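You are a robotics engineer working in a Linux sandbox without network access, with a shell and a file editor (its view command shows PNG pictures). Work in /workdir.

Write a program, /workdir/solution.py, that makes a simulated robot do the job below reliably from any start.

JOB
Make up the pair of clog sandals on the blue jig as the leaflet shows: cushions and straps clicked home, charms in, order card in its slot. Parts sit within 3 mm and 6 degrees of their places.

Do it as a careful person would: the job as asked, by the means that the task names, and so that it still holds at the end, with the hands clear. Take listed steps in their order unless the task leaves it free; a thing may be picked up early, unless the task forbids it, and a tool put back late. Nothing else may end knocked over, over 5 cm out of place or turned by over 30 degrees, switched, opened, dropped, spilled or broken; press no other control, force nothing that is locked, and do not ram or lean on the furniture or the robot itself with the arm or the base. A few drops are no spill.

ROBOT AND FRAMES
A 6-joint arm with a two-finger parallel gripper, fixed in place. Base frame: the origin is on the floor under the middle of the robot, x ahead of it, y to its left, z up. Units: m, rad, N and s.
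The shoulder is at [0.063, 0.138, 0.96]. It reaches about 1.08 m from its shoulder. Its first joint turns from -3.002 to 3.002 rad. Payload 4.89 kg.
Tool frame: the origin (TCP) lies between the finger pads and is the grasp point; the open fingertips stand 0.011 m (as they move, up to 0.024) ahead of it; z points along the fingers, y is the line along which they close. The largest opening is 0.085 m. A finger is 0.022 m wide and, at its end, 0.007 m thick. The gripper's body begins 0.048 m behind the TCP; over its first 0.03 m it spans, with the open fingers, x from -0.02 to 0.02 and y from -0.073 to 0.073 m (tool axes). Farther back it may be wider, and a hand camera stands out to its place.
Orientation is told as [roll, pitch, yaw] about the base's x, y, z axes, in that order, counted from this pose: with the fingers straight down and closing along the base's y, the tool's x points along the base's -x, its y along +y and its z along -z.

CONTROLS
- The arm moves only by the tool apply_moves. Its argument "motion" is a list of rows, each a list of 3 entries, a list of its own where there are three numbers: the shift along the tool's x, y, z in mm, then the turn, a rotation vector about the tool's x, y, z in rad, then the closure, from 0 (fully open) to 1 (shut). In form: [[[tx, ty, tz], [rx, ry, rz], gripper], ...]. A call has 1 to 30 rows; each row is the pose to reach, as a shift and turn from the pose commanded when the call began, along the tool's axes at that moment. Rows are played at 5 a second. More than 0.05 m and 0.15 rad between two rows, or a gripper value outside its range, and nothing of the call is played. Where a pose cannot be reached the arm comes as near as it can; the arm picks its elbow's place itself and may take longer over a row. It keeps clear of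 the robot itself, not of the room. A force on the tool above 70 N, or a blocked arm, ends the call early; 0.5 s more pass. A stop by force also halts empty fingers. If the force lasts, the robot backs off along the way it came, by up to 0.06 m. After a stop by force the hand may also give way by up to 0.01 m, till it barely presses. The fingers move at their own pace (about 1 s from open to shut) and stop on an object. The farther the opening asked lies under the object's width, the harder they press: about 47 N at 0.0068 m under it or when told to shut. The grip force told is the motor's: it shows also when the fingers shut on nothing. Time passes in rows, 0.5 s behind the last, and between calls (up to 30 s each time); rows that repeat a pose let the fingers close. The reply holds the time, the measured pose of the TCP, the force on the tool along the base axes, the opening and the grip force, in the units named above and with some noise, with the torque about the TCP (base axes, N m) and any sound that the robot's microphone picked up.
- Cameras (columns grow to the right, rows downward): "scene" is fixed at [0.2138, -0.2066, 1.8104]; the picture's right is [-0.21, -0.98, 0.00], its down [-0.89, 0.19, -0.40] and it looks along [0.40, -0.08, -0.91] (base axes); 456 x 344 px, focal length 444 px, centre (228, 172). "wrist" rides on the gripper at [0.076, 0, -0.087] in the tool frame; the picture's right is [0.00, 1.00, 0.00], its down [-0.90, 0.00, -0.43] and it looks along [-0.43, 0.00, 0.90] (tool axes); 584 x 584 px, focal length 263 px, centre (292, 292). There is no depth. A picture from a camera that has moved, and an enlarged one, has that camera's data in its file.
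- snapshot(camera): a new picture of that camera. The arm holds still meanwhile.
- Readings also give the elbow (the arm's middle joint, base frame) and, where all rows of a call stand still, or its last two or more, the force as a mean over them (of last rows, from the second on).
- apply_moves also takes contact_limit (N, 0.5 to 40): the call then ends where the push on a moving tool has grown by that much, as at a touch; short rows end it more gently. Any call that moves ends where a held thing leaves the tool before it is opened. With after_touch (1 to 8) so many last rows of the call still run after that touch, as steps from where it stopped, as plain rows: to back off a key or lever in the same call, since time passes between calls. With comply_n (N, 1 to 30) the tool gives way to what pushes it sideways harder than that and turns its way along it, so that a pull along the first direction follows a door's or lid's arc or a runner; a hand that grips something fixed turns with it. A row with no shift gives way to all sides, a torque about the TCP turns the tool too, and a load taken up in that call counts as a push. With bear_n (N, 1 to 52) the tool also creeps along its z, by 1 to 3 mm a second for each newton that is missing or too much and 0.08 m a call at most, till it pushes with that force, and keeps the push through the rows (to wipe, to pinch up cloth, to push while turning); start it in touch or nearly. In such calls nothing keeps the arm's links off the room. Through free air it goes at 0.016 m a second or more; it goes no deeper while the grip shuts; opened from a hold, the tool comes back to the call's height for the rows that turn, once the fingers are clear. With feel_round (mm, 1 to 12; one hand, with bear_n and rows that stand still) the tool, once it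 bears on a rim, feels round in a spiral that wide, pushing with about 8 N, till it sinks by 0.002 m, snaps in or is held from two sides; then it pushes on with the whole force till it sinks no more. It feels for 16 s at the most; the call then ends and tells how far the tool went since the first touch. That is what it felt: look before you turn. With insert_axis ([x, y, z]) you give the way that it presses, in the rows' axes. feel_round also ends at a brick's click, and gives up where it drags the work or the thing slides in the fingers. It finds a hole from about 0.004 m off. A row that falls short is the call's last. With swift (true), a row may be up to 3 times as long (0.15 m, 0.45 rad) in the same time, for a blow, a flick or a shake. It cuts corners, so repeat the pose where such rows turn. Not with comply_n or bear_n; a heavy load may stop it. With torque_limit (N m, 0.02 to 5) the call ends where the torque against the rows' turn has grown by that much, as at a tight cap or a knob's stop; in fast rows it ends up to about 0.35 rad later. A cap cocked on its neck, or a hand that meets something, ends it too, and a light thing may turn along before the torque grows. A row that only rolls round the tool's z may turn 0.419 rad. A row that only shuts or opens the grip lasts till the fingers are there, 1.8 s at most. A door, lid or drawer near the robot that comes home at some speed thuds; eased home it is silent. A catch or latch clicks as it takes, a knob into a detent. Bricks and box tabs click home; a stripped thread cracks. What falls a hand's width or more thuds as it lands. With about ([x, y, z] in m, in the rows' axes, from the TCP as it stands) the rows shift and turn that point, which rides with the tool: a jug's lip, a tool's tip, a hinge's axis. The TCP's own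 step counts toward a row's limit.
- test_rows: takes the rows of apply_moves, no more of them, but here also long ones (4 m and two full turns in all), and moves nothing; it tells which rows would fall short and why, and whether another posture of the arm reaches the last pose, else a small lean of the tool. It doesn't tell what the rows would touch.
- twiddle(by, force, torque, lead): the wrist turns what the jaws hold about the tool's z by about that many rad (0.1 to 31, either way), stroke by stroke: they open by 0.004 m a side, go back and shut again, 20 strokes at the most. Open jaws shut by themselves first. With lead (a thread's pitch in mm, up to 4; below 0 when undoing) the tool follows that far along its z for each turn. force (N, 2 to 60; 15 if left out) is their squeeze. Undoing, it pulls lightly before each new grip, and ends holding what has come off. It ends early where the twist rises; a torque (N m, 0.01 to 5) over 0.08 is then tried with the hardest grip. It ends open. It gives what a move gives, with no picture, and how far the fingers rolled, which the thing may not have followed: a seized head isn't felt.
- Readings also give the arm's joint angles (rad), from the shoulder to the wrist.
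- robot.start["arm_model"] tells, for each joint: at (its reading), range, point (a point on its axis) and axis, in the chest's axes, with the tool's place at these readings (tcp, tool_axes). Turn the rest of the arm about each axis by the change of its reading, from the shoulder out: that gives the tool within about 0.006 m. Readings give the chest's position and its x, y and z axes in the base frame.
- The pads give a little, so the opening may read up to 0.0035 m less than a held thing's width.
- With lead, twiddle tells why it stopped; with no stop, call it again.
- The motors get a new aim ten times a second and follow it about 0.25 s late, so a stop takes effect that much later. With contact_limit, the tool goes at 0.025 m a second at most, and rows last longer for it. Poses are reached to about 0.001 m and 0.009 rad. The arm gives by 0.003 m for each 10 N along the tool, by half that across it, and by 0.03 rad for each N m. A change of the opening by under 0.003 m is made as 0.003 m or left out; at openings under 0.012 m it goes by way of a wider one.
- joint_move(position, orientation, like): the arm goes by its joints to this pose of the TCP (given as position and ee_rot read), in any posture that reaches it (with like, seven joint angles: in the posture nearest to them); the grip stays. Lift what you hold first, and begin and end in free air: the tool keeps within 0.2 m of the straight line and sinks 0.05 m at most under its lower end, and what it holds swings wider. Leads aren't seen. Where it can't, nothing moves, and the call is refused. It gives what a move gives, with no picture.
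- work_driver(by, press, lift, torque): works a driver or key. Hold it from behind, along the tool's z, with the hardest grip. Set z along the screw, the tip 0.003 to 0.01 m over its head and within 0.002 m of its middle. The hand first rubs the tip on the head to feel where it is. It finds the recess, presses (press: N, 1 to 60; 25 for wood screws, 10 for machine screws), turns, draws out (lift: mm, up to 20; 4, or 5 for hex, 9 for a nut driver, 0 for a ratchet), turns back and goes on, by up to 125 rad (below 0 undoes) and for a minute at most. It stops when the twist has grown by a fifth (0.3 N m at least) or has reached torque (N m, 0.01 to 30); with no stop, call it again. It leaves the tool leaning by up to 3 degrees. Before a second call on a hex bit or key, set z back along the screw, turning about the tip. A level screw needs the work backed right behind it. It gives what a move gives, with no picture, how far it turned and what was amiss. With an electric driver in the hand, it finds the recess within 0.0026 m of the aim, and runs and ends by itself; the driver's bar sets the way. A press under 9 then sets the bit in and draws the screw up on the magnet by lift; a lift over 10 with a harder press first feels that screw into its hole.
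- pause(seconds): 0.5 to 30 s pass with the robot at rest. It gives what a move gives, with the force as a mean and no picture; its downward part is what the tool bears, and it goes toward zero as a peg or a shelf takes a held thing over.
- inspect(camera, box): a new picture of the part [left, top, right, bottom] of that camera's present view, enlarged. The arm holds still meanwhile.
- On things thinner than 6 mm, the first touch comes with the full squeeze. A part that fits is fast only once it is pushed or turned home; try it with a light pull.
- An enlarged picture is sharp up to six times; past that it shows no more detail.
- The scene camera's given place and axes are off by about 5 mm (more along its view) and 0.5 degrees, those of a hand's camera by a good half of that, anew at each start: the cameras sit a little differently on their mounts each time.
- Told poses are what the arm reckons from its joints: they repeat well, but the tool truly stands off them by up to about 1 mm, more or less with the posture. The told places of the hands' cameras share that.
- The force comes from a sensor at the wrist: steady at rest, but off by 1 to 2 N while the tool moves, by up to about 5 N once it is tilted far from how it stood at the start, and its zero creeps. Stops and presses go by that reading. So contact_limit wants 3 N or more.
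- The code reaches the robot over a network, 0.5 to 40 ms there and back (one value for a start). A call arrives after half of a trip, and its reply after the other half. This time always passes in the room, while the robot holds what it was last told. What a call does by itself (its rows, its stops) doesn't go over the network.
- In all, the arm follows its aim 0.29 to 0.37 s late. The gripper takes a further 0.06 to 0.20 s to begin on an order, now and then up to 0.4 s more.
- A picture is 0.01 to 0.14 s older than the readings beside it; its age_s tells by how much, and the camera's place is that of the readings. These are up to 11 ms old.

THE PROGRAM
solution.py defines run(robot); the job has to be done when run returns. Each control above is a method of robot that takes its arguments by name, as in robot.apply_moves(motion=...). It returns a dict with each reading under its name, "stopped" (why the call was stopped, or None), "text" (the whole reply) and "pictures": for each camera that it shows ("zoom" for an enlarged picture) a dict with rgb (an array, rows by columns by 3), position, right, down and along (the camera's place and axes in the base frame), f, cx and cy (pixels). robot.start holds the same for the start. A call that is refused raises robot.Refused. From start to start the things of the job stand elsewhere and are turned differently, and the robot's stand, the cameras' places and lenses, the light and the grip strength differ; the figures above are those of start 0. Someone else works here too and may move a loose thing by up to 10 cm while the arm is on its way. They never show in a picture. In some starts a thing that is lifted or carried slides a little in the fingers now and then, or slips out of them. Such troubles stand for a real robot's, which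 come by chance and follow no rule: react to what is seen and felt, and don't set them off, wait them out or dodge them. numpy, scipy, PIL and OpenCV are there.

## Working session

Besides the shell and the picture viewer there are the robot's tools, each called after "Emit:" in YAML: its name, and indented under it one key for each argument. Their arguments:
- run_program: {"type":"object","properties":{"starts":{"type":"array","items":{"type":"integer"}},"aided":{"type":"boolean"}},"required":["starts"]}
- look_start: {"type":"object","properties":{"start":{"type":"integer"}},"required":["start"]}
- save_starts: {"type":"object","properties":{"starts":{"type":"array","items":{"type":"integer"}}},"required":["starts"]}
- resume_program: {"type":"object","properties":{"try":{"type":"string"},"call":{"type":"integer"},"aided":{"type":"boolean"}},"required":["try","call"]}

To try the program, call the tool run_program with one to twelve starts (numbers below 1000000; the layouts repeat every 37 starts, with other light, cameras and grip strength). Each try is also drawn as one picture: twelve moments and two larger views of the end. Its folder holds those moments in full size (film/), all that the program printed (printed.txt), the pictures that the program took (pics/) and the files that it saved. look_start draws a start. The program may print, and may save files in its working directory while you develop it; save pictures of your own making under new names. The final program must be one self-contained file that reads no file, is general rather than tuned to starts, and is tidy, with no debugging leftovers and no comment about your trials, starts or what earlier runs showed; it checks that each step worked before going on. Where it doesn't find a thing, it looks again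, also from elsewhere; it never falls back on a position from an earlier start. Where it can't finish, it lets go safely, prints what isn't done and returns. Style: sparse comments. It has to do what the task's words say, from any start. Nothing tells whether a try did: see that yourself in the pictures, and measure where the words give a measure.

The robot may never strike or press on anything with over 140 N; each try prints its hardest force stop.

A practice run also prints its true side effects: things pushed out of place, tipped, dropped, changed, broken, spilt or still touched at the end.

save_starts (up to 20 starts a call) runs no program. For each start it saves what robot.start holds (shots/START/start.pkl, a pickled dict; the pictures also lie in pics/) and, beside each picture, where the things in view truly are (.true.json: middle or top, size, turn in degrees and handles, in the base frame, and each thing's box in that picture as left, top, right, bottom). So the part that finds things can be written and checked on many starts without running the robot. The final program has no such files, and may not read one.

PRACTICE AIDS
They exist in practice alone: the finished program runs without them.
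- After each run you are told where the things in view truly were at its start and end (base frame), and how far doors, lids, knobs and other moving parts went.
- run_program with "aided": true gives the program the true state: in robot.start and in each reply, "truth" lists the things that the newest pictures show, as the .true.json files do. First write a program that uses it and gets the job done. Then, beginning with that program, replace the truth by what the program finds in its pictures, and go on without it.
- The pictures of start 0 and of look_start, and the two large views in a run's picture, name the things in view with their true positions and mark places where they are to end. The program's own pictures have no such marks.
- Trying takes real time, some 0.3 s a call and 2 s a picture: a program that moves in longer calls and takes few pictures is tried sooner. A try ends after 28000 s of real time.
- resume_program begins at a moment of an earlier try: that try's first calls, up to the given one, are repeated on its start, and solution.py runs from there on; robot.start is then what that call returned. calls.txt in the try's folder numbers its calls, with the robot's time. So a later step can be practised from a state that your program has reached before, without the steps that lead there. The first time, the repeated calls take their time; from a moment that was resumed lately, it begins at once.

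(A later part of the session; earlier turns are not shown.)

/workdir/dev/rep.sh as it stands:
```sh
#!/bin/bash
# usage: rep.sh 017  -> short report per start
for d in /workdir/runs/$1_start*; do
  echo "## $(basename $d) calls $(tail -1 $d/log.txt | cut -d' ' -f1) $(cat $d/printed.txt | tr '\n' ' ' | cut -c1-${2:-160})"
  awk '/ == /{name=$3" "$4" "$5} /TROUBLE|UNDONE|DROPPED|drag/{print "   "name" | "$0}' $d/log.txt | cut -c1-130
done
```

Emit:
run_program:
  starts: [119,120,121,122,123,124,125,126]
  aided: true

```text
start 119: the program ran to its end; ended at 970 s after 580 calls; force stops 0; side effects: none; picture: runs/027_start119/film.png
truly, at the start (base frame, m): pinned heel tip middle [0.571, 0.013, 0.771], turned -146.0 degrees; clog heel middle [0.697, -0.086, 0.757], turned 104.0 degrees; left clog sole middle [0.58, -0.162, 0.769], turned -45.0 degrees; daisy charm middle [0.708, 0.04, 0.759], turned 59.0 degrees; daisy charm middle [0.663, 0.08, 0.759], turned -17.0 degrees; stud charm middle [0.613, -0.032, 0.759], turned 114.0 degrees; pinned heel tip middle [0.169, -0.571, 0.771], turned -37.0 degrees; clog heel middle [0.394, -0.667, 0.754], turned -164.0 degrees; right clog sole middle [0.297, -0.446, 0.769], turned -45.0 degrees; daisy charm middle [0.105, -0.503, 0.759], turned 60.0 degrees; daisy charm middle [0.246, -0.494, 0.759], turned -65.0 degrees; stud charm middle [0.184, -0.757, 0.748], turned -119.0 degrees; order card middle [0.421, -0.57, 0.774], turned -135.0 degrees; heel cushion middle [0.651, 0.049, 0.753], turned -45.0 degrees; heel cushion middle [0.046, -0.549, 0.751], turned 125.0 degrees; toe strap middle [0.711, -0.287, 0.764], turned 97.0 degrees
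truly, at the end (base frame, m): clog heel middle [0.43, -0.216, 0.779], turned -45.0 degrees; left clog sole middle [0.493, -0.279, 0.783], turned -45.0 degrees; daisy charm middle [0.533, -0.342, 0.817], turned -90.0 degrees; daisy charm middle [0.458, -0.416, 0.817], turned 0.0 degrees; stud charm middle [0.512, -0.294, 0.827], turned -147.0 degrees; pinned heel tip middle [0.351, -0.296, 0.785], turned -45.0 degrees; clog heel middle [0.351, -0.296, 0.779], turned -45.0 degrees; right clog sole middle [0.414, -0.358, 0.783], turned -44.0 degrees; daisy charm middle [0.477, -0.397, 0.817], turned 136.0 degrees; daisy charm middle [0.552, -0.323, 0.817], turned -135.0 degrees; stud charm middle [0.429, -0.378, 0.827], turned 11.0 degrees; order card middle [0.556, -0.422, 0.787], turned -135.0 degrees; heel cushion middle [0.431, -0.216, 0.808], turned 135.0 degrees; heel cushion middle [0.351, -0.296, 0.808], turned 134.0 degrees; toe strap middle [0.542, -0.332, 0.795], turned -45.0 degrees; toe strap middle [0.468, -0.407, 0.795], turned -44.0 degrees
The sandals are made up.

start 120: the program ran to its end; ended at 1104 s after 633 calls; force stops 0; side effects: none; picture: runs/027_start120/film.png
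truly, at the start (base frame, m): pinned heel tip middle [0.605, 0.125, 0.771], turned 149.0 degrees; clog heel middle [0.744, 0.093, 0.757], turned -26.0 degrees; left clog sole middle [0.615, -0.056, 0.769], turned -45.0 degrees; daisy charm middle [0.754, -0.141, 0.759], turned 50.0 degrees; daisy charm middle [0.891, -0.098, 0.75], turned 170.0 degrees; pinned heel tip middle [0.147, -0.516, 0.769], turned -124.0 degrees; clog heel middle [0.269, -0.416, 0.757], turned 69.0 degrees; right clog sole middle [0.332, -0.34, 0.769], turned -45.0 degrees; daisy charm middle [0.423, -0.53, 0.759], turned -124.0 degrees; stud charm middle [0.334, -0.634, 0.759], turned 132.0 degrees; order card middle [0.457, -0.464, 0.774], turned -135.0 degrees; heel cushion middle [0.661, 0.194, 0.753], turned -65.0 degrees; heel cushion middle [0.143, -0.368, 0.753], turned 62.0 degrees; toe strap middle [0.858, -0.005, 0.769], turned -47.0 degrees; toe strap middle [0.219, -0.479, 0.764], turned -99.0 degrees; instep strap middle [0.884, -0.039, 0.761], turned -71.0 degrees
truly, at the end (base frame, m): pinned heel tip middle [0.466, -0.11, 0.785], turned -46.0 degrees; clog heel middle [0.466, -0.11, 0.779], turned -44.0 degrees; left clog sole middle [0.528, -0.172, 0.783], turned -45.0 degrees; daisy charm middle [0.586, -0.216, 0.817], turned -180.0 degrees; daisy charm middle [0.491, -0.311, 0.817], turned -1.0 degrees; stud charm middle [0.547, -0.187, 0.827], turned 15.0 degrees; clog heel middle [0.386, -0.19, 0.779], turned -45.0 degrees; right clog sole middle [0.448, -0.252, 0.783], turned -45.0 degrees; daisy charm middle [0.567, -0.235, 0.817], turned -45.0 degrees; daisy charm middle [0.51, -0.292, 0.817], turned -1.0 degrees; stud charm middle [0.462, -0.272, 0.827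], turned 95.0 degrees; order card middle [0.59, -0.314, 0.787], turned -135.0 degrees; heel cushion middle [0.466, -0.11, 0.808], turned -45.0 degrees; heel cushion middle [0.386, -0.19, 0.808], turned 135.0 degrees; toe strap middle [0.577, -0.226, 0.795], turned -45.0 degrees; toe strap middle [0.501, -0.301, 0.795], turned 134.0 degrees
The sandals are made up.

start 121: the program ran to its end; ended at 1215 s after 724 calls; force stops 0; side effects: none; picture: runs/027_start121/film.png
truly, at the start (base frame, m): pinned heel tip middle [0.743, 0.06, 0.771], turned 116.0 degrees; clog heel middle [0.712, -0.077, 0.757], turned 139.0 degrees; left clog sole middle [0.615, -0.127, 0.769], turned -45.0 degrees; daisy charm middle [0.583, 0.006, 0.759], turned 164.0 degrees; daisy charm middle [0.952, -0.159, 0.75], turned -138.0 degrees; pinned heel tip middle [0.154, -0.59, 0.769], turned -140.0 degrees; clog heel middle [0.251, -0.477, 0.757], turned -45.0 degrees; right clog sole middle [0.332, -0.41, 0.769], turned -45.0 degrees; daisy charm middle [0.125, -0.472, 0.759], turned 50.0 degrees; daisy charm middle [0.498, -0.537, 0.759], turned 132.0 degrees; stud charm middle [0.187, -0.496, 0.759], turned 114.0 degrees; order card middle [0.457, -0.535, 0.774], turned -135.0 degrees; heel cushion middle [0.669, 0.096, 0.753], turned 140.0 degrees; heel cushion middle [0.126, -0.431, 0.753], turned 1.0 degrees; toe strap middle [0.777, -0.25, 0.764], turned -46.0 degrees; toe strap middle [0.332, -0.538, 0.764], turned 13.0 degrees
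truly, at the end (base frame, m): pinned heel tip middle [0.466, -0.181, 0.785], turned -45.0 degrees; left clog sole middle [0.528, -0.243, 0.783], turned -45.0 degrees; daisy charm middle [0.568, -0.306, 0.817], turned -115.0 degrees; daisy charm middle [0.492, -0.38, 0.817], turned -135.0 degrees; stud charm middle [0.548, -0.258, 0.827], turned -131.0 degrees; clog heel middle [0.386, -0.26, 0.779], turned -45.0 degrees; right clog sole middle [0.449, -0.322, 0.783], turned -45.0 degrees; daisy charm middle [0.512, -0.361, 0.817], turned 135.0 degrees; daisy charm middle [0.587, -0.287, 0.817], turned 136.0 degrees; stud charm middle [0.464, -0.341, 0.827], turned 23.0 degrees; order card middle [0.591, -0.386, 0.787], turned -135.0 degrees; heel cushion middle [0.466, -0.181, 0.808], turned 136.0 degrees; heel cushion middle [0.386, -0.26, 0.808], turned -46.0 degrees; toe strap middle [0.502, -0.371, 0.795], turned -45.0 degrees; toe strap middle [0.577, -0.296, 0.795], turned -45.0 degrees; instep strap middle [0.548, -0.258, 0.8], turned 135.0 degrees
The sandals are made up.

start 122: the program ran to its end; ended at 568 s after 344 calls; force stops 0; side effects: none; picture: runs/027_start122/film.png
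truly, at the start (base frame, m): pinned heel tip middle [0.681, -0.107, 0.771], turned 153.0 degrees; clog heel middle [0.753, -0.187, 0.757], turned -45.0 degrees; left clog sole middle [0.686, -0.268, 0.769], turned -45.0 degrees; daisy charm middle [0.881, -0.107, 0.75], turned -80.0 degrees; daisy charm middle [0.733, -0.023, 0.759], turned 136.0 degrees; stud charm middle [0.914, -0.263, 0.759], turned -172.0 degrees; pinned heel tip middle [0.258, -0.555, 0.771], turned -45.0 degrees; clog heel middle [0.322, -0.619, 0.757], turned -45.0 degrees; right clog sole middle [0.403, -0.552, 0.769], turned -45.0 degrees; daisy charm middle [0.34, -0.897, 0.75], turned 144.0 degrees; daisy charm middle [0.307, -0.689, 0.759], turned -61.0 degrees; stud charm middle [0.476, -0.847, 0.749], turned -161.0 degrees; order card middle [0.527, -0.676, 0.774], turned -135.0 degrees; heel cushion middle [0.808, -0.115, 0.753], turned -145.0 degrees; heel cushion middle [0.232, -0.635, 0.753], turned -70.0 degrees; toe strap middle [0.844, -0.223, 0.764], turned -125.0 degrees
truly, at the end (base frame, m): pinned heel tip middle [0.535, -0.322, 0.785], turned -45.0 degrees; clog heel middle [0.753, -0.187, 0.757], turned -45.0 degrees; left clog sole middle [0.686, -0.268, 0.769], turned -45.0 degrees; daisy charm middle [0.881, -0.107, 0.75], turned -80.0 degrees; daisy charm middle [0.733, -0.023, 0.759], turned 136.0 degrees; stud charm middle [0.914, -0.263, 0.759], turned -172.0 degrees; pinned heel tip middle [0.304, -0.521, 0.771], turned -49.0 degrees; clog heel middle [0.322, -0.619, 0.757], turned -45.0 degrees; right clog sole middle [0.447, -0.512, 0.773], turned -109.0 degrees; daisy charm middle [0.34, -0.897, 0.75], turned 144.0 degrees; daisy charm middle [0.307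, -0.689, 0.759], turned -61.0 degrees; stud charm middle [0.476, -0.847, 0.749], turned -161.0 degrees; order card middle [0.527, -0.676, 0.774], turned -135.0 degrees; heel cushion middle [0.808, -0.115, 0.753], turned -145.0 degrees; heel cushion middle [0.232, -0.635, 0.753], turned -70.0 degrees; toe strap middle [0.844, -0.223, 0.764], turned -124.0 degrees
Stopped: the right heel tip could not be fitted
Traceback (most recent call last):
  File "solution.py", line 2237, in run
    job.assemble()
    ~~~~~~~~~~~~^^
  File "solution.py", line 2199, in assemble
    raise Trouble(f'the {step.name} could not be fitted')
<run_path>.Trouble: the right heel tip could not be fitted
Not done: right heel tip, left heel, right heel, left sole, right sole, left cushion, right cushion, left toe strap, right toe strap, left instep strap, right instep strap, left daisy 1, left daisy 2, right daisy 1, right daisy 2, left stud, right stud, order card

start 123: the program ran to its end; ended at 1637 s after 900 calls; force stops 0; side effects: none; picture: runs/027_start123/film.png
truly, at the start (base frame, m): pinned heel tip middle [0.654, 0.053, 0.771], turned -45.0 degrees; clog heel middle [0.753, -0.035, 0.757], turned 154.0 degrees; left clog sole middle [0.651, -0.091, 0.769], turned -45.0 degrees; daisy charm middle [0.69, 0.154, 0.759], turned 8.0 degrees; daisy charm middle [0.89, -0.066, 0.757], turned 84.0 degrees; stud charm middle [0.961, -0.137, 0.75], turned 44.0 degrees; pinned heel tip middle [0.199, -0.356, 0.771], turned 162.0 degrees; clog heel middle [0.319, -0.483, 0.757], turned 53.0 degrees; right clog sole middle [0.367, -0.375, 0.769], turned -45.0 degrees; daisy charm middle [0.387, -0.561, 0.759], turned 134.0 degrees; daisy charm middle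 [0.146, -0.558, 0.75], turned 50.0 degrees; stud charm middle [0.433, -0.603, 0.759], turned 35.0 degrees; order card middle [0.492, -0.499, 0.774], turned -135.0 degrees; heel cushion middle [0.711, 0.09, 0.753], turned -46.0 degrees; heel cushion middle [0.122, -0.445, 0.753], turned 31.0 degrees; toe strap middle [0.864, -0.105, 0.764], turned -127.0 degrees
truly, at the end (base frame, m): pinned heel tip middle [0.499, -0.145, 0.785], turned -43.0 degrees; clog heel middle [0.5, -0.145, 0.779], turned -43.0 degrees; left clog sole middle [0.562, -0.208, 0.783], turned -45.0 degrees; daisy charm middle [0.528, -0.344, 0.817], turned -71.0 degrees; daisy charm middle [0.621, -0.251, 0.817], turned 90.0 degrees; stud charm middle [0.499, -0.305, 0.827], turned -136.0 degrees; pinned heel tip middle [0.421, -0.223, 0.785], turned -45.0 degrees; clog heel middle [0.422, -0.222, 0.779], turned -45.0 degrees; right clog sole middle [0.484, -0.285, 0.783], turned -45.0 degrees; daisy charm middle [0.602, -0.271, 0.817], turned -90.0 degrees; daisy charm middle [0.547, -0.325, 0.817], turned -51.0 degrees; stud charm middle [0.582, -0.223, 0.827], turned -13.0 degrees; order card middle [0.626, -0.35, 0.787], turned -135.0 degrees; heel cushion middle [0.5, -0.145, 0.808], turned -45.0 degrees; heel cushion middle [0.422, -0.223, 0.808], turned 135.0 degrees; toe strap middle [0.611, -0.261, 0.795], turned -45.0 degrees
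The sandals are made up.

start 124: the program ran to its end; ended at 919 s after 561 calls; force stops 0; side effects: none; picture: runs/027_start124/film.png
truly, at the start (base frame, m): pinned heel tip middle [0.54, 0.032, 0.771], turned 162.0 degrees; clog heel middle [0.68, -0.24, 0.757], turned -64.0 degrees; left clog sole middle [0.545, -0.127, 0.769], turned -45.0 degrees; daisy charm middle [0.861, -0.125, 0.75], turned 153.0 degrees; daisy charm middle [0.75, -0.159, 0.759], turned 130.0 degrees; stud charm middle [0.8, -0.185, 0.75], turned -31.0 degrees; pinned heel tip middle [0.128, -0.408, 0.771], turned 51.0 degrees; clog heel middle [0.107, -0.567, 0.757], turned 28.0 degrees; right clog sole middle [0.261, -0.41, 0.769], turned -45.0 degrees; daisy charm middle [0.39, -0.573, 0.759], turned 25.0 degrees; daisy charm middle [0.314, -0.587, 0.759], turned -11.0 degrees; stud charm middle [0.05, -0.486, 0.759], turned 92.0 degrees; order card middle [0.386, -0.534, 0.774], turned -135.0 degrees; heel cushion middle [0.613, 0.142, 0.753], turned -131.0 degrees; heel cushion middle [0.157, -0.485, 0.753], turned -65.0 degrees; toe strap middle [0.687, 0.031, 0.764], turned 2.0 degrees
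truly, at the end (base frame, m): pinned heel tip middle [0.395, -0.181, 0.785], turned -45.0 degrees; clog heel middle [0.395, -0.181, 0.779], turned -45.0 degrees; left clog sole middle [0.457, -0.244, 0.783], turned -45.0 degrees; daisy charm middle [0.421, -0.381, 0.817], turned -90.0 degrees; daisy charm middle [0.515, -0.288, 0.817], turned -180.0 degrees; stud charm middle [0.477, -0.258, 0.827], turned 146.0 degrees; clog heel middle [0.314, -0.26, 0.779], turned -45.0 degrees; right clog sole middle [0.377, -0.323, 0.783], turned -45.0 degrees; daisy charm middle [0.497, -0.307, 0.817], turned -45.0 degrees; daisy charm middle [0.441, -0.363, 0.817], turned 90.0 degrees; stud charm middle [0.392, -0.342, 0.827], turned -117.0 degrees; order card middle [0.521, -0.386, 0.787], turned -135.0 degrees; heel cushion middle [0.315, -0.26, 0.808], turned -45.0 degrees; heel cushion middle [0.395, -0.181, 0.808], turned 135.0 degrees; toe strap middle [0.431, -0.372, 0.795], turned -45.0 degrees; toe strap middle [0.506, -0.297, 0.795], turned -45.0 degrees
The sandals are made up.

start 125: the program ran to its end; ended at 1146 s after 654 calls; force stops 0; side effects: none; picture: runs/027_start125/film.png
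truly, at the start (base frame, m): pinned heel tip middle [0.795, -0.018, 0.771], turned -45.0 degrees; clog heel middle [0.859, -0.081, 0.757], turned -45.0 degrees; left clog sole middle [0.792, -0.162, 0.769], turned -45.0 degrees; daisy charm middle [0.864, 0.131, 0.75], turned 160.0 degrees; daisy charm middle [0.897, 0.021, 0.759], turned 90.0 degrees; stud charm middle [0.899, -0.282, 0.759], turned 163.0 degrees; pinned heel tip middle [0.333, -0.438, 0.771], turned -173.0 degrees; clog heel middle [0.234, -0.52, 0.755], turned 70.0 degrees; right clog sole middle [0.509, -0.446, 0.769], turned -45.0 degrees; daisy charm middle [0.593, -0.562, 0.759], turned -44.0 degrees; daisy charm middle [0.499, -0.661, 0.759], turned -69.0 degrees; stud charm middle [0.44, -0.576, 0.759], turned -55.0 degrees; order card middle [0.633, -0.57, 0.774], turned -135.0 degrees; heel cushion middle [0.825, 0.061, 0.753], turned -111.0 degrees; heel cushion middle [0.341, -0.59, 0.753], turned 118.0 degrees; toe strap middle [0.922, -0.055, 0.764], turned -137.0 degrees
truly, at the end (base frame, m): pinned heel tip middle [0.642, -0.215, 0.785], turned -45.0 degrees; clog heel middle [0.642, -0.215, 0.779], turned -45.0 degrees; left clog sole middle [0.704, -0.278, 0.783], turned -45.0 degrees; daisy charm middle [0.668, -0.417, 0.817], turned -139.0 degrees; daisy charm middle [0.743, -0.341, 0.817], turned 180.0 degrees; stud charm middle [0.723, -0.293, 0.827], turned 25.0 degrees; pinned heel tip middle [0.562, -0.296, 0.785], turned -45.0 degrees; clog heel middle [0.562, -0.297, 0.779], turned -45.0 degrees; right clog sole middle [0.624, -0.359, 0.783], turned -45.0 degrees; daisy charm middle [0.762, -0.322, 0.817], turned -45.0 degrees; daisy charm middle [0.687, -0.398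, 0.817], turned -45.0 degrees; stud charm middle [0.639, -0.379, 0.827], turned -59.0 degrees; order card middle [0.766, -0.42, 0.787], turned -135.0 degrees; heel cushion middle [0.642, -0.216, 0.808], turned 135.0 degrees; heel cushion middle [0.562, -0.296, 0.808], turned -45.0 degrees; toe strap middle [0.678, -0.408, 0.795], turned -44.0 degrees
The sandals are made up.

start 126: the program ran to its end; ended at 2838 s after 1694 calls; force stops 0; side effects: none; picture: runs/027_start126/film.png
truly, at the start (base frame, m): pinned heel tip middle [0.715, 0.173, 0.771], turned -121.0 degrees; clog heel middle [0.757, -0.066, 0.757], turned -134.0 degrees; left clog sole middle [0.651, -0.092, 0.769], turned -45.0 degrees; daisy charm middle [0.637, 0.037, 0.759], turned 119.0 degrees; daisy charm middle [0.693, 0.032, 0.759], turned -56.0 degrees; stud charm middle [0.733, 0.076, 0.759], turned 53.0 degrees; pinned heel tip middle [0.206, -0.345, 0.771], turned 146.0 degrees; clog heel middle [0.286, -0.442, 0.757], turned -45.0 degrees; right clog sole middle [0.367, -0.375, 0.769], turned -45.0 degrees; daisy charm middle [0.279, -0.69, 0.75], turned -3.0 degrees; daisy charm middle [0.211, -0.491, 0.759], turned 151.0 degrees; stud charm middle [0.344, -0.731, 0.75], turned 164.0 degrees; order card middle [0.492, -0.499, 0.774], turned -135.0 degrees; heel cushion middle [0.697, -0.02, 0.753], turned -164.0 degrees; heel cushion middle [0.245, -0.508, 0.753], turned -36.0 degrees; toe strap middle [0.624, 0.119, 0.758], turned 135.0 degrees
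truly, at the end (base frame, m): pinned heel tip middle [0.421, -0.223, 0.785], turned -45.0 degrees; clog heel middle [0.5, -0.145, 0.779], turned -45.0 degrees; left clog sole middle [0.562, -0.207, 0.783], turned -45.0 degrees; daisy charm middle [0.621, -0.25, 0.817], turned 180.0 degrees; daisy charm middle [0.602, -0.269, 0.817], turned 46.0 degrees; pinned heel tip middle [0.5, -0.145, 0.785], turned -45.0 degrees; clog heel middle [0.421, -0.224, 0.779], turned -44.0 degrees; right clog sole middle [0.483, -0.287, 0.783], turned -46.0 degrees; daisy charm middle [0.22, -0.348, 0.759], turned 137.0 degrees; daisy charm middle [0.546, -0.327, 0.817], turned 44.0 degrees; stud charm middle [0.344, -0.731, 0.75], turned 164.0 degrees; order card middle [0.491, -0.499, 0.774], turned -135.0 degrees; heel cushion middle [0.5, -0.145, 0.808], turned 134.0 degrees; heel cushion middle [0.421, -0.224, 0.808], turned -46.0 degrees; toe strap middle [0.611, -0.26, 0.795], turned -44.0 degrees; toe strap middle [0.536, -0.336, 0.795], turned -47.0 degrees
Stopped: the right daisy 2 could not be fitted
Traceback (most recent call last):
  File "solution.py", line 2237, in run
    job.assemble()
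    ~~~~~~~~~~~~^^
  File "solution.py", line 2199, in assemble
    raise Trouble(f'the {step.name} could not be fitted')
<run_path>.Trouble: the right daisy 2 could not be fitted
Not done: right daisy 2, left stud, right stud, order card
```

```bash
cd /workdir; dev/rep.sh 027 40 | cut -c1-120 | awk '/^##/{n=0} {if(n++<14)print}'; echo; awk '/== right heel tip 1$/{f=1} f' runs/027_start122/log.txt | grep -v "trace" | head -50 | cut -c1-170
```

```text
## 027_start119 calls c578 The sandals are made up. 
## 027_start120 calls c631 The sandals are made up. 
   right instep strap | c352 TROUBLE stopped in row 20: the held thing left the tool; the commanded pose is now the meas
## 027_start121 calls c722 The sandals are made up. 
   left heel 1 | c93 TROUBLE stopped in row 5: the held thing left the tool; the commanded pose is now the measured one
   right heel 1 | c133 TROUBLE stopped in row 6: the held thing left the tool; the commanded pose is now the measured on
   left cushion 1 | c249 TROUBLE the cushion does not sit in its place
   left cushion 3 | c266 TROUBLE the cushion does not sit in its place
## 027_start122 calls c342 Stopped: the right heel tip could not be
   right heel tip | c66 TROUBLE the heel tip has moved
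   right heel tip | c108 TROUBLE the heel tip does not go in
   right heel tip | c161 TROUBLE the heel tip does not go in
   right heel tip | c201 TROUBLE the heel tip is not where it was seen
   right heel tip | c207 TROUBLE there is no place to look from
   right heel tip | c213 TROUBLE there is no place to look from
   right heel tip | c219 TROUBLE there is no place to look from
   right heel tip | c225 TROUBLE there is no place to look from
   right heel tip | c231 TROUBLE there is no place to look from
   right heel tip | c237 TROUBLE there is no place to look from
   right heel tip | c243 TROUBLE there is no place to look from
   right heel tip | c249 TROUBLE there is no place to look from
   right heel tip | c255 TROUBLE there is no place to look from
## 027_start123 calls c898 The sandals are made up. 
   right heel tip | c149 TROUBLE the heel tip does not go in
   right stud 6 | c782 TROUBLE the stud has slipped out
## 027_start124 calls c559 The sandals are made up. 
## 027_start125 calls c652 The sandals are made up. 
   left daisy 1 | c436 TROUBLE stopped in row 4: the held thing left the tool; the commanded pose is now the measured on
## 027_start126 calls c1692 Stopped: the right daisy 2 could not be 
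   right sole 1 | c196 TROUBLE stopped in row 7: the held thing left the tool; the commanded pose is now the measured on
   left toe strap | c298 TROUBLE stopped in row 4: the held thing left the tool; the commanded pose is now the measured 
   left instep strap | c424 TROUBLE the instep strap is held too awkwardly
   left daisy 2 | c590 TROUBLE stopped in row 5: the held thing left the tool; the commanded pose is now the measured on
   right daisy 2 | c707 TROUBLE the daisy is not where it was seen
   right daisy 2 | c830 TROUBLE the daisy is not where it was seen
   right daisy 2 | c860 TROUBLE the daisy is not where it was seen
   right daisy 2 | c1061 TROUBLE the daisy is not where it was seen

c58 == right heel tip 1
c64    shot 9 examine heel tip 0.85
c64 examined heel tip 0.85 [-129.9 -304.9 0.2]r[0.0 0.1 -0.1] tilt 0.09 moved [-0.6 -0.5 0.2]
c64 plan direct cost 0.07 w 30.00 gap 6.00 short 0.00 slants 0.09 0.00 place [-98.3 -56.9 15.0]r[0.0 -0.0 0.1]
c66    shot 10 hover heel tip -0.36
c66 hover -0.36 [0.2 -0.0 0.0] [-0.0 0.0 0.2]
c66 TROUBLE the heel tip has moved
c72    shot 11 round left sole 0.88 right sole 0.90
c72 missing []
c72 == right heel tip 3
c78    shot 13 examine heel tip 0.87
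c78 examined heel tip 0.87 [-121.4 -250.8 0.1]r[-0.0 0.1 -4.4] tilt 0.10 moved [0.1 -0.5 0.0]
c78 plan direct cost 0.07 w 30.00 gap 6.00 short 0.00 slants 0.10 0.00 place [-98.3 -56.9 15.0]r[0.0 -0.0 0.1]
c80    shot 14 hover heel tip 0.91
c80 hover 0.91 [-0.2 -0.4 0.0] [0.2 0.2 -0.3]
c82 gripped 30.00 of 30.00 force 33.40 [-0.1 0.3 0.3] None [-0.3 -0.2 0.2]
c86 in hand 0.84 0.84 [-0.2 -0.2 0.1] [0.3 0.4 -0.2]
c86    shot 15 in hand heel tip 0.84
c88 refit jig 0.73 0.21 [0.0 0.7] 0.02 -> [0.2 0.2] 0.08
c88    shot 16 refit jig 0.73
c92 in hand 0.83 0.83 [-0.4 0.0 -0.1] [-0.2 -1.0 -0.0]
c92    shot 17 in hand heel tip 0.83
c94 refit jig 0.70 0.20 [0.0 -0.1] 0.02 -> [0.2 0.1] 0.10
c94    shot 18 refit jig 0.70
c98 in hand 0.85 0.85 [-0.4 0.2 -0.2] [-0.4 -1.1 -0.0]
c98    shot 19 in hand heel tip 0.85
c100 refit jig 0.73 0.21 [0.0 -0.0] 0.01 -> [0.3 0.1] 0.11
c100    shot 20 refit jig 0.73
c104 in hand 0.85 0.85 [-0.7 0.0 -0.1] [-0.1 -2.2 -0.1]
c104    shot 21 in hand heel tip 0.85
c106 refit jig 0.73 0.21 [0.0 0.1] 0.01 -> [0.3 0.2] 0.12
c106    shot 22 refit jig 0.73
c108 TROUBLE the heel tip does not go in
c113 in hand 0.86 0.86 [-0.3 0.0 0.1] [0.0 -0.7 0.0]
c113    shot 23 in hand heel tip 0.86
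c114 set down [0.2 0.9 -0.2]
c121    shot 24 round left sole 0.88 toe strap 0.84
c121 missing []
c125    shot 25 round left sole 0.88 toe strap 0.84
c125 missing []
c125 == right heel tip 5
c131    shot 27 examine heel tip 0.77
c131 examined heel tip 0.77 [-121.4 -248.9 0.1]r[-0.0 0.1 -4.4] tilt 0.09 moved [0.7 -9.5 -23.3]
c131 plan direct cost 1.07 w 30.00 gap 6.00 short 0.58 slants 0.09 0.00 place [-98.1 -56.4 15.0]r[0.0 -0.0 0.1]
c133    shot 28 hover heel tip 0.96
c133 hover 0.96 [0.1 -0.7 0.0] [0.2 0.2 -0.2]
c135 gripped 30.00 of 30.00 force 33.40 [-0.0 0.2 0.4] None [-0.0 0.0 0.1]
c139 in hand 0.85 0.85 [-0.5 0.0 0.2] [0.1 0.5 -0.1]
c139    shot 29 in hand heel tip 0.85
c141 refit jig 0.72 0.24 [-0.2 -0.3] -0.01 -> [0.1 -0.1] 0.11
```

```bash
cd /workdir; grep -E "^c(8[2-9]|9[01]) " runs/027_start122/text.txt | cut -c1-420; OMP_NUM_THREADS=1 python3 dev/shots.py 027_start122:13,15,16,24,27 -s 380 -c 5
```

```text
c82 apply_moves {} 2 time_s: 151.1 | position: [0.3018, -0.5226, 0.7876] | ee_rot: [-0.002, 0.002, -2.437] | ft_force: [0.2, 0.3, 0.1] | mean force: [0.18, 0.28, 0.29] | moment: [-0.05, 0.02, 0.0] | grip_width: 0.03 | grasp_force: 33.4 | 
c83 apply_moves {} 4 time_s: 152.6 | position: [0.3019, -0.5224, 0.8119] | ee_rot: [-0.002, 0.002, -2.437] | ft_force: [0.4, 0.1, -1.5] | moment: [-0.03, 0.02, -0.04] | grip_width: 0.03 | grasp_force: 33.6 | 
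c84 apply_moves {} 8 time_s: 154.9 | position: [0.4563, -0.4014, 0.8587] | ee_rot: [0.003, 0.0, -2.353] | ft_force: [-0.4, 0.2, -0.2] | moment: [-0.04, -0.06, -0.02] | grip_width: 0.03 | grasp_force: 32.8 | 
c85 apply_moves {'contact_limit': 10} 8 time_s: 157.2 | position: [0.4554, -0.4023, 0.8288] | ee_rot: [0.003, 0.0, -2.353] | ft_force: [0.3, 0.6, 0.5] | moment: [-0.06, -0.03, 0.02] | grip_width: 0.03 | grasp_force: 33.4 | 
c86 inspect {'camera': 'wrist', 'box': [212, 243, 372, 403]} 0 3.65 times; it has an f, cx and cy of its own
c87 inspect {'camera': 'wrist', 'box': [196, 188, 383, 375]} 0 3.12 times; it has an f, cx and cy of its own
c88 inspect {'camera': 'wrist', 'box': [125, 0, 583, 458]} 0 1.27 times; it has an f, cx and cy of its own
c89 apply_moves {'contact_limit': 5} 4 time_s: 158.7 | position: [0.4555, -0.4015, 0.8255] | ee_rot: [0.003, 0.002, -2.362] | ft_force: [0.2, 0.4, 0.1] | moment: [-0.01, -0.03, -0.01] | grip_width: 0.03 | grasp_force: 33.6 | stopped in row 3: the force on the tool changed by as much as was asked; the commanded pose now lies on the row's line, as far along as the tool got
c90 apply_moves {} 2 time_s: 159.8 | position: [0.4554, -0.4021, 0.8337] | ee_rot: [0.003, 0.0, -2.362] | ft_force: [0.1, 0.0, -0.6] | moment: [0.03, 0.01, -0.01] | grip_width: 0.03 | grasp_force: 32.9 | 
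c91 apply_moves {'contact_limit': 10} 4 time_s: 161.2 | position: [0.4565, -0.4017, 0.8242] | ee_rot: [0.016, -0.018, -2.355] | ft_force: [-1.1, 3.5, 7.5] | moment: [-0.28, 0.02, -0.02] | grip_width: 0.03 | grasp_force: 32.8 | 
```

View /workdir/tmp/a.png

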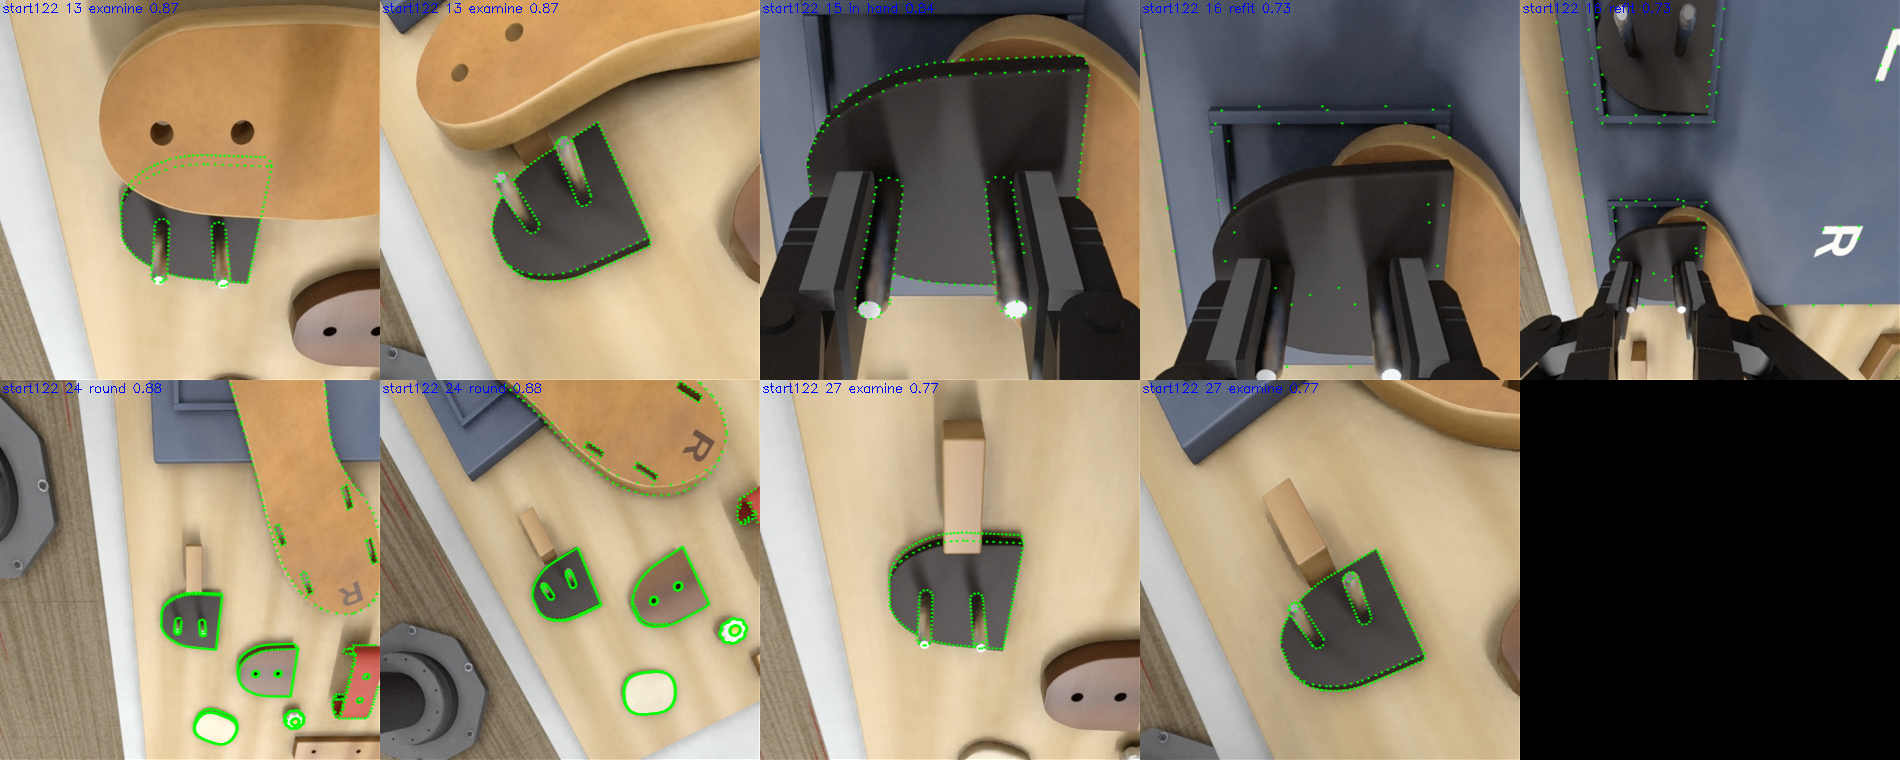

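```bash
cd /workdir; ls dev; wc -l dev/*.py solution.py; ls runs | tail -5; ls runs/027*
```

```text
arm.py
base.py
bench.py
build.py
data.py
dbg.py
dbgfmt.py
drop.py
ex1.py
ex2.py
ex3.py
ex4.py
ex5.py
geom.py
job.py
mfit.py
models.py
parts.py
plan.py
rep.sh
scene.py
shots.py
slides.py
stats.py
sub.py
survey.py
vision.py
   209 dev/arm.py
    35 dev/base.py
   198 dev/bench.py
    15 dev/build.py
    13 dev/data.py
    85 dev/dbg.py
     9 dev/dbgfmt.py
    36 dev/drop.py
    23 dev/ex1.py
    31 dev/ex2.py
    38 dev/ex3.py
     8 dev/ex4.py
    29 dev/ex5.py
   272 dev/geom.py
   534 dev/job.py
    61 dev/mfit.py
   125 dev/models.py
    57 dev/parts.py
   179 dev/plan.py
   456 dev/scene.py
    43 dev/shots.py
    10 dev/slides.py
    16 dev/stats.py
     4 dev/sub.py
   103 dev/survey.py
   109 dev/vision.py
  2331 solution.py
  5029 total
027_start122
027_start123
027_start124
027_start125
027_start126
runs/027_start119:
calls.txt
film
film.png
log.txt
pics
printed.txt
shots.pkl
solution.py
text.txt

runs/027_start120:
calls.txt
film
film.png
log.txt
pics
printed.txt
shots.pkl
solution.py
text.txt

runs/027_start121:
calls.txt
film
film.png
log.txt
pics
printed.txt
shots.pkl
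solution.py
text.txt

runs/027_start122:
calls.txt
film
film.png
log.txt
pics
printed.txt
shots.pkl
solution.py
text.txt

runs/027_start123:
calls.txt
film
film.png
log.txt
pics
printed.txt
shots.pkl
solution.py
text.txt

runs/027_start124:
calls.txt
film
film.png
log.txt
pics
printed.txt
shots.pkl
solution.py
text.txt

runs/027_start125:
calls.txt
film
film.png
log.txt
pics
printed.txt
shots.pkl
solution.py
text.txt

runs/027_start126:
calls.txt
film
film.png
log.txt
pics
printed.txt
shots.pkl
solution.py
text.txt
```

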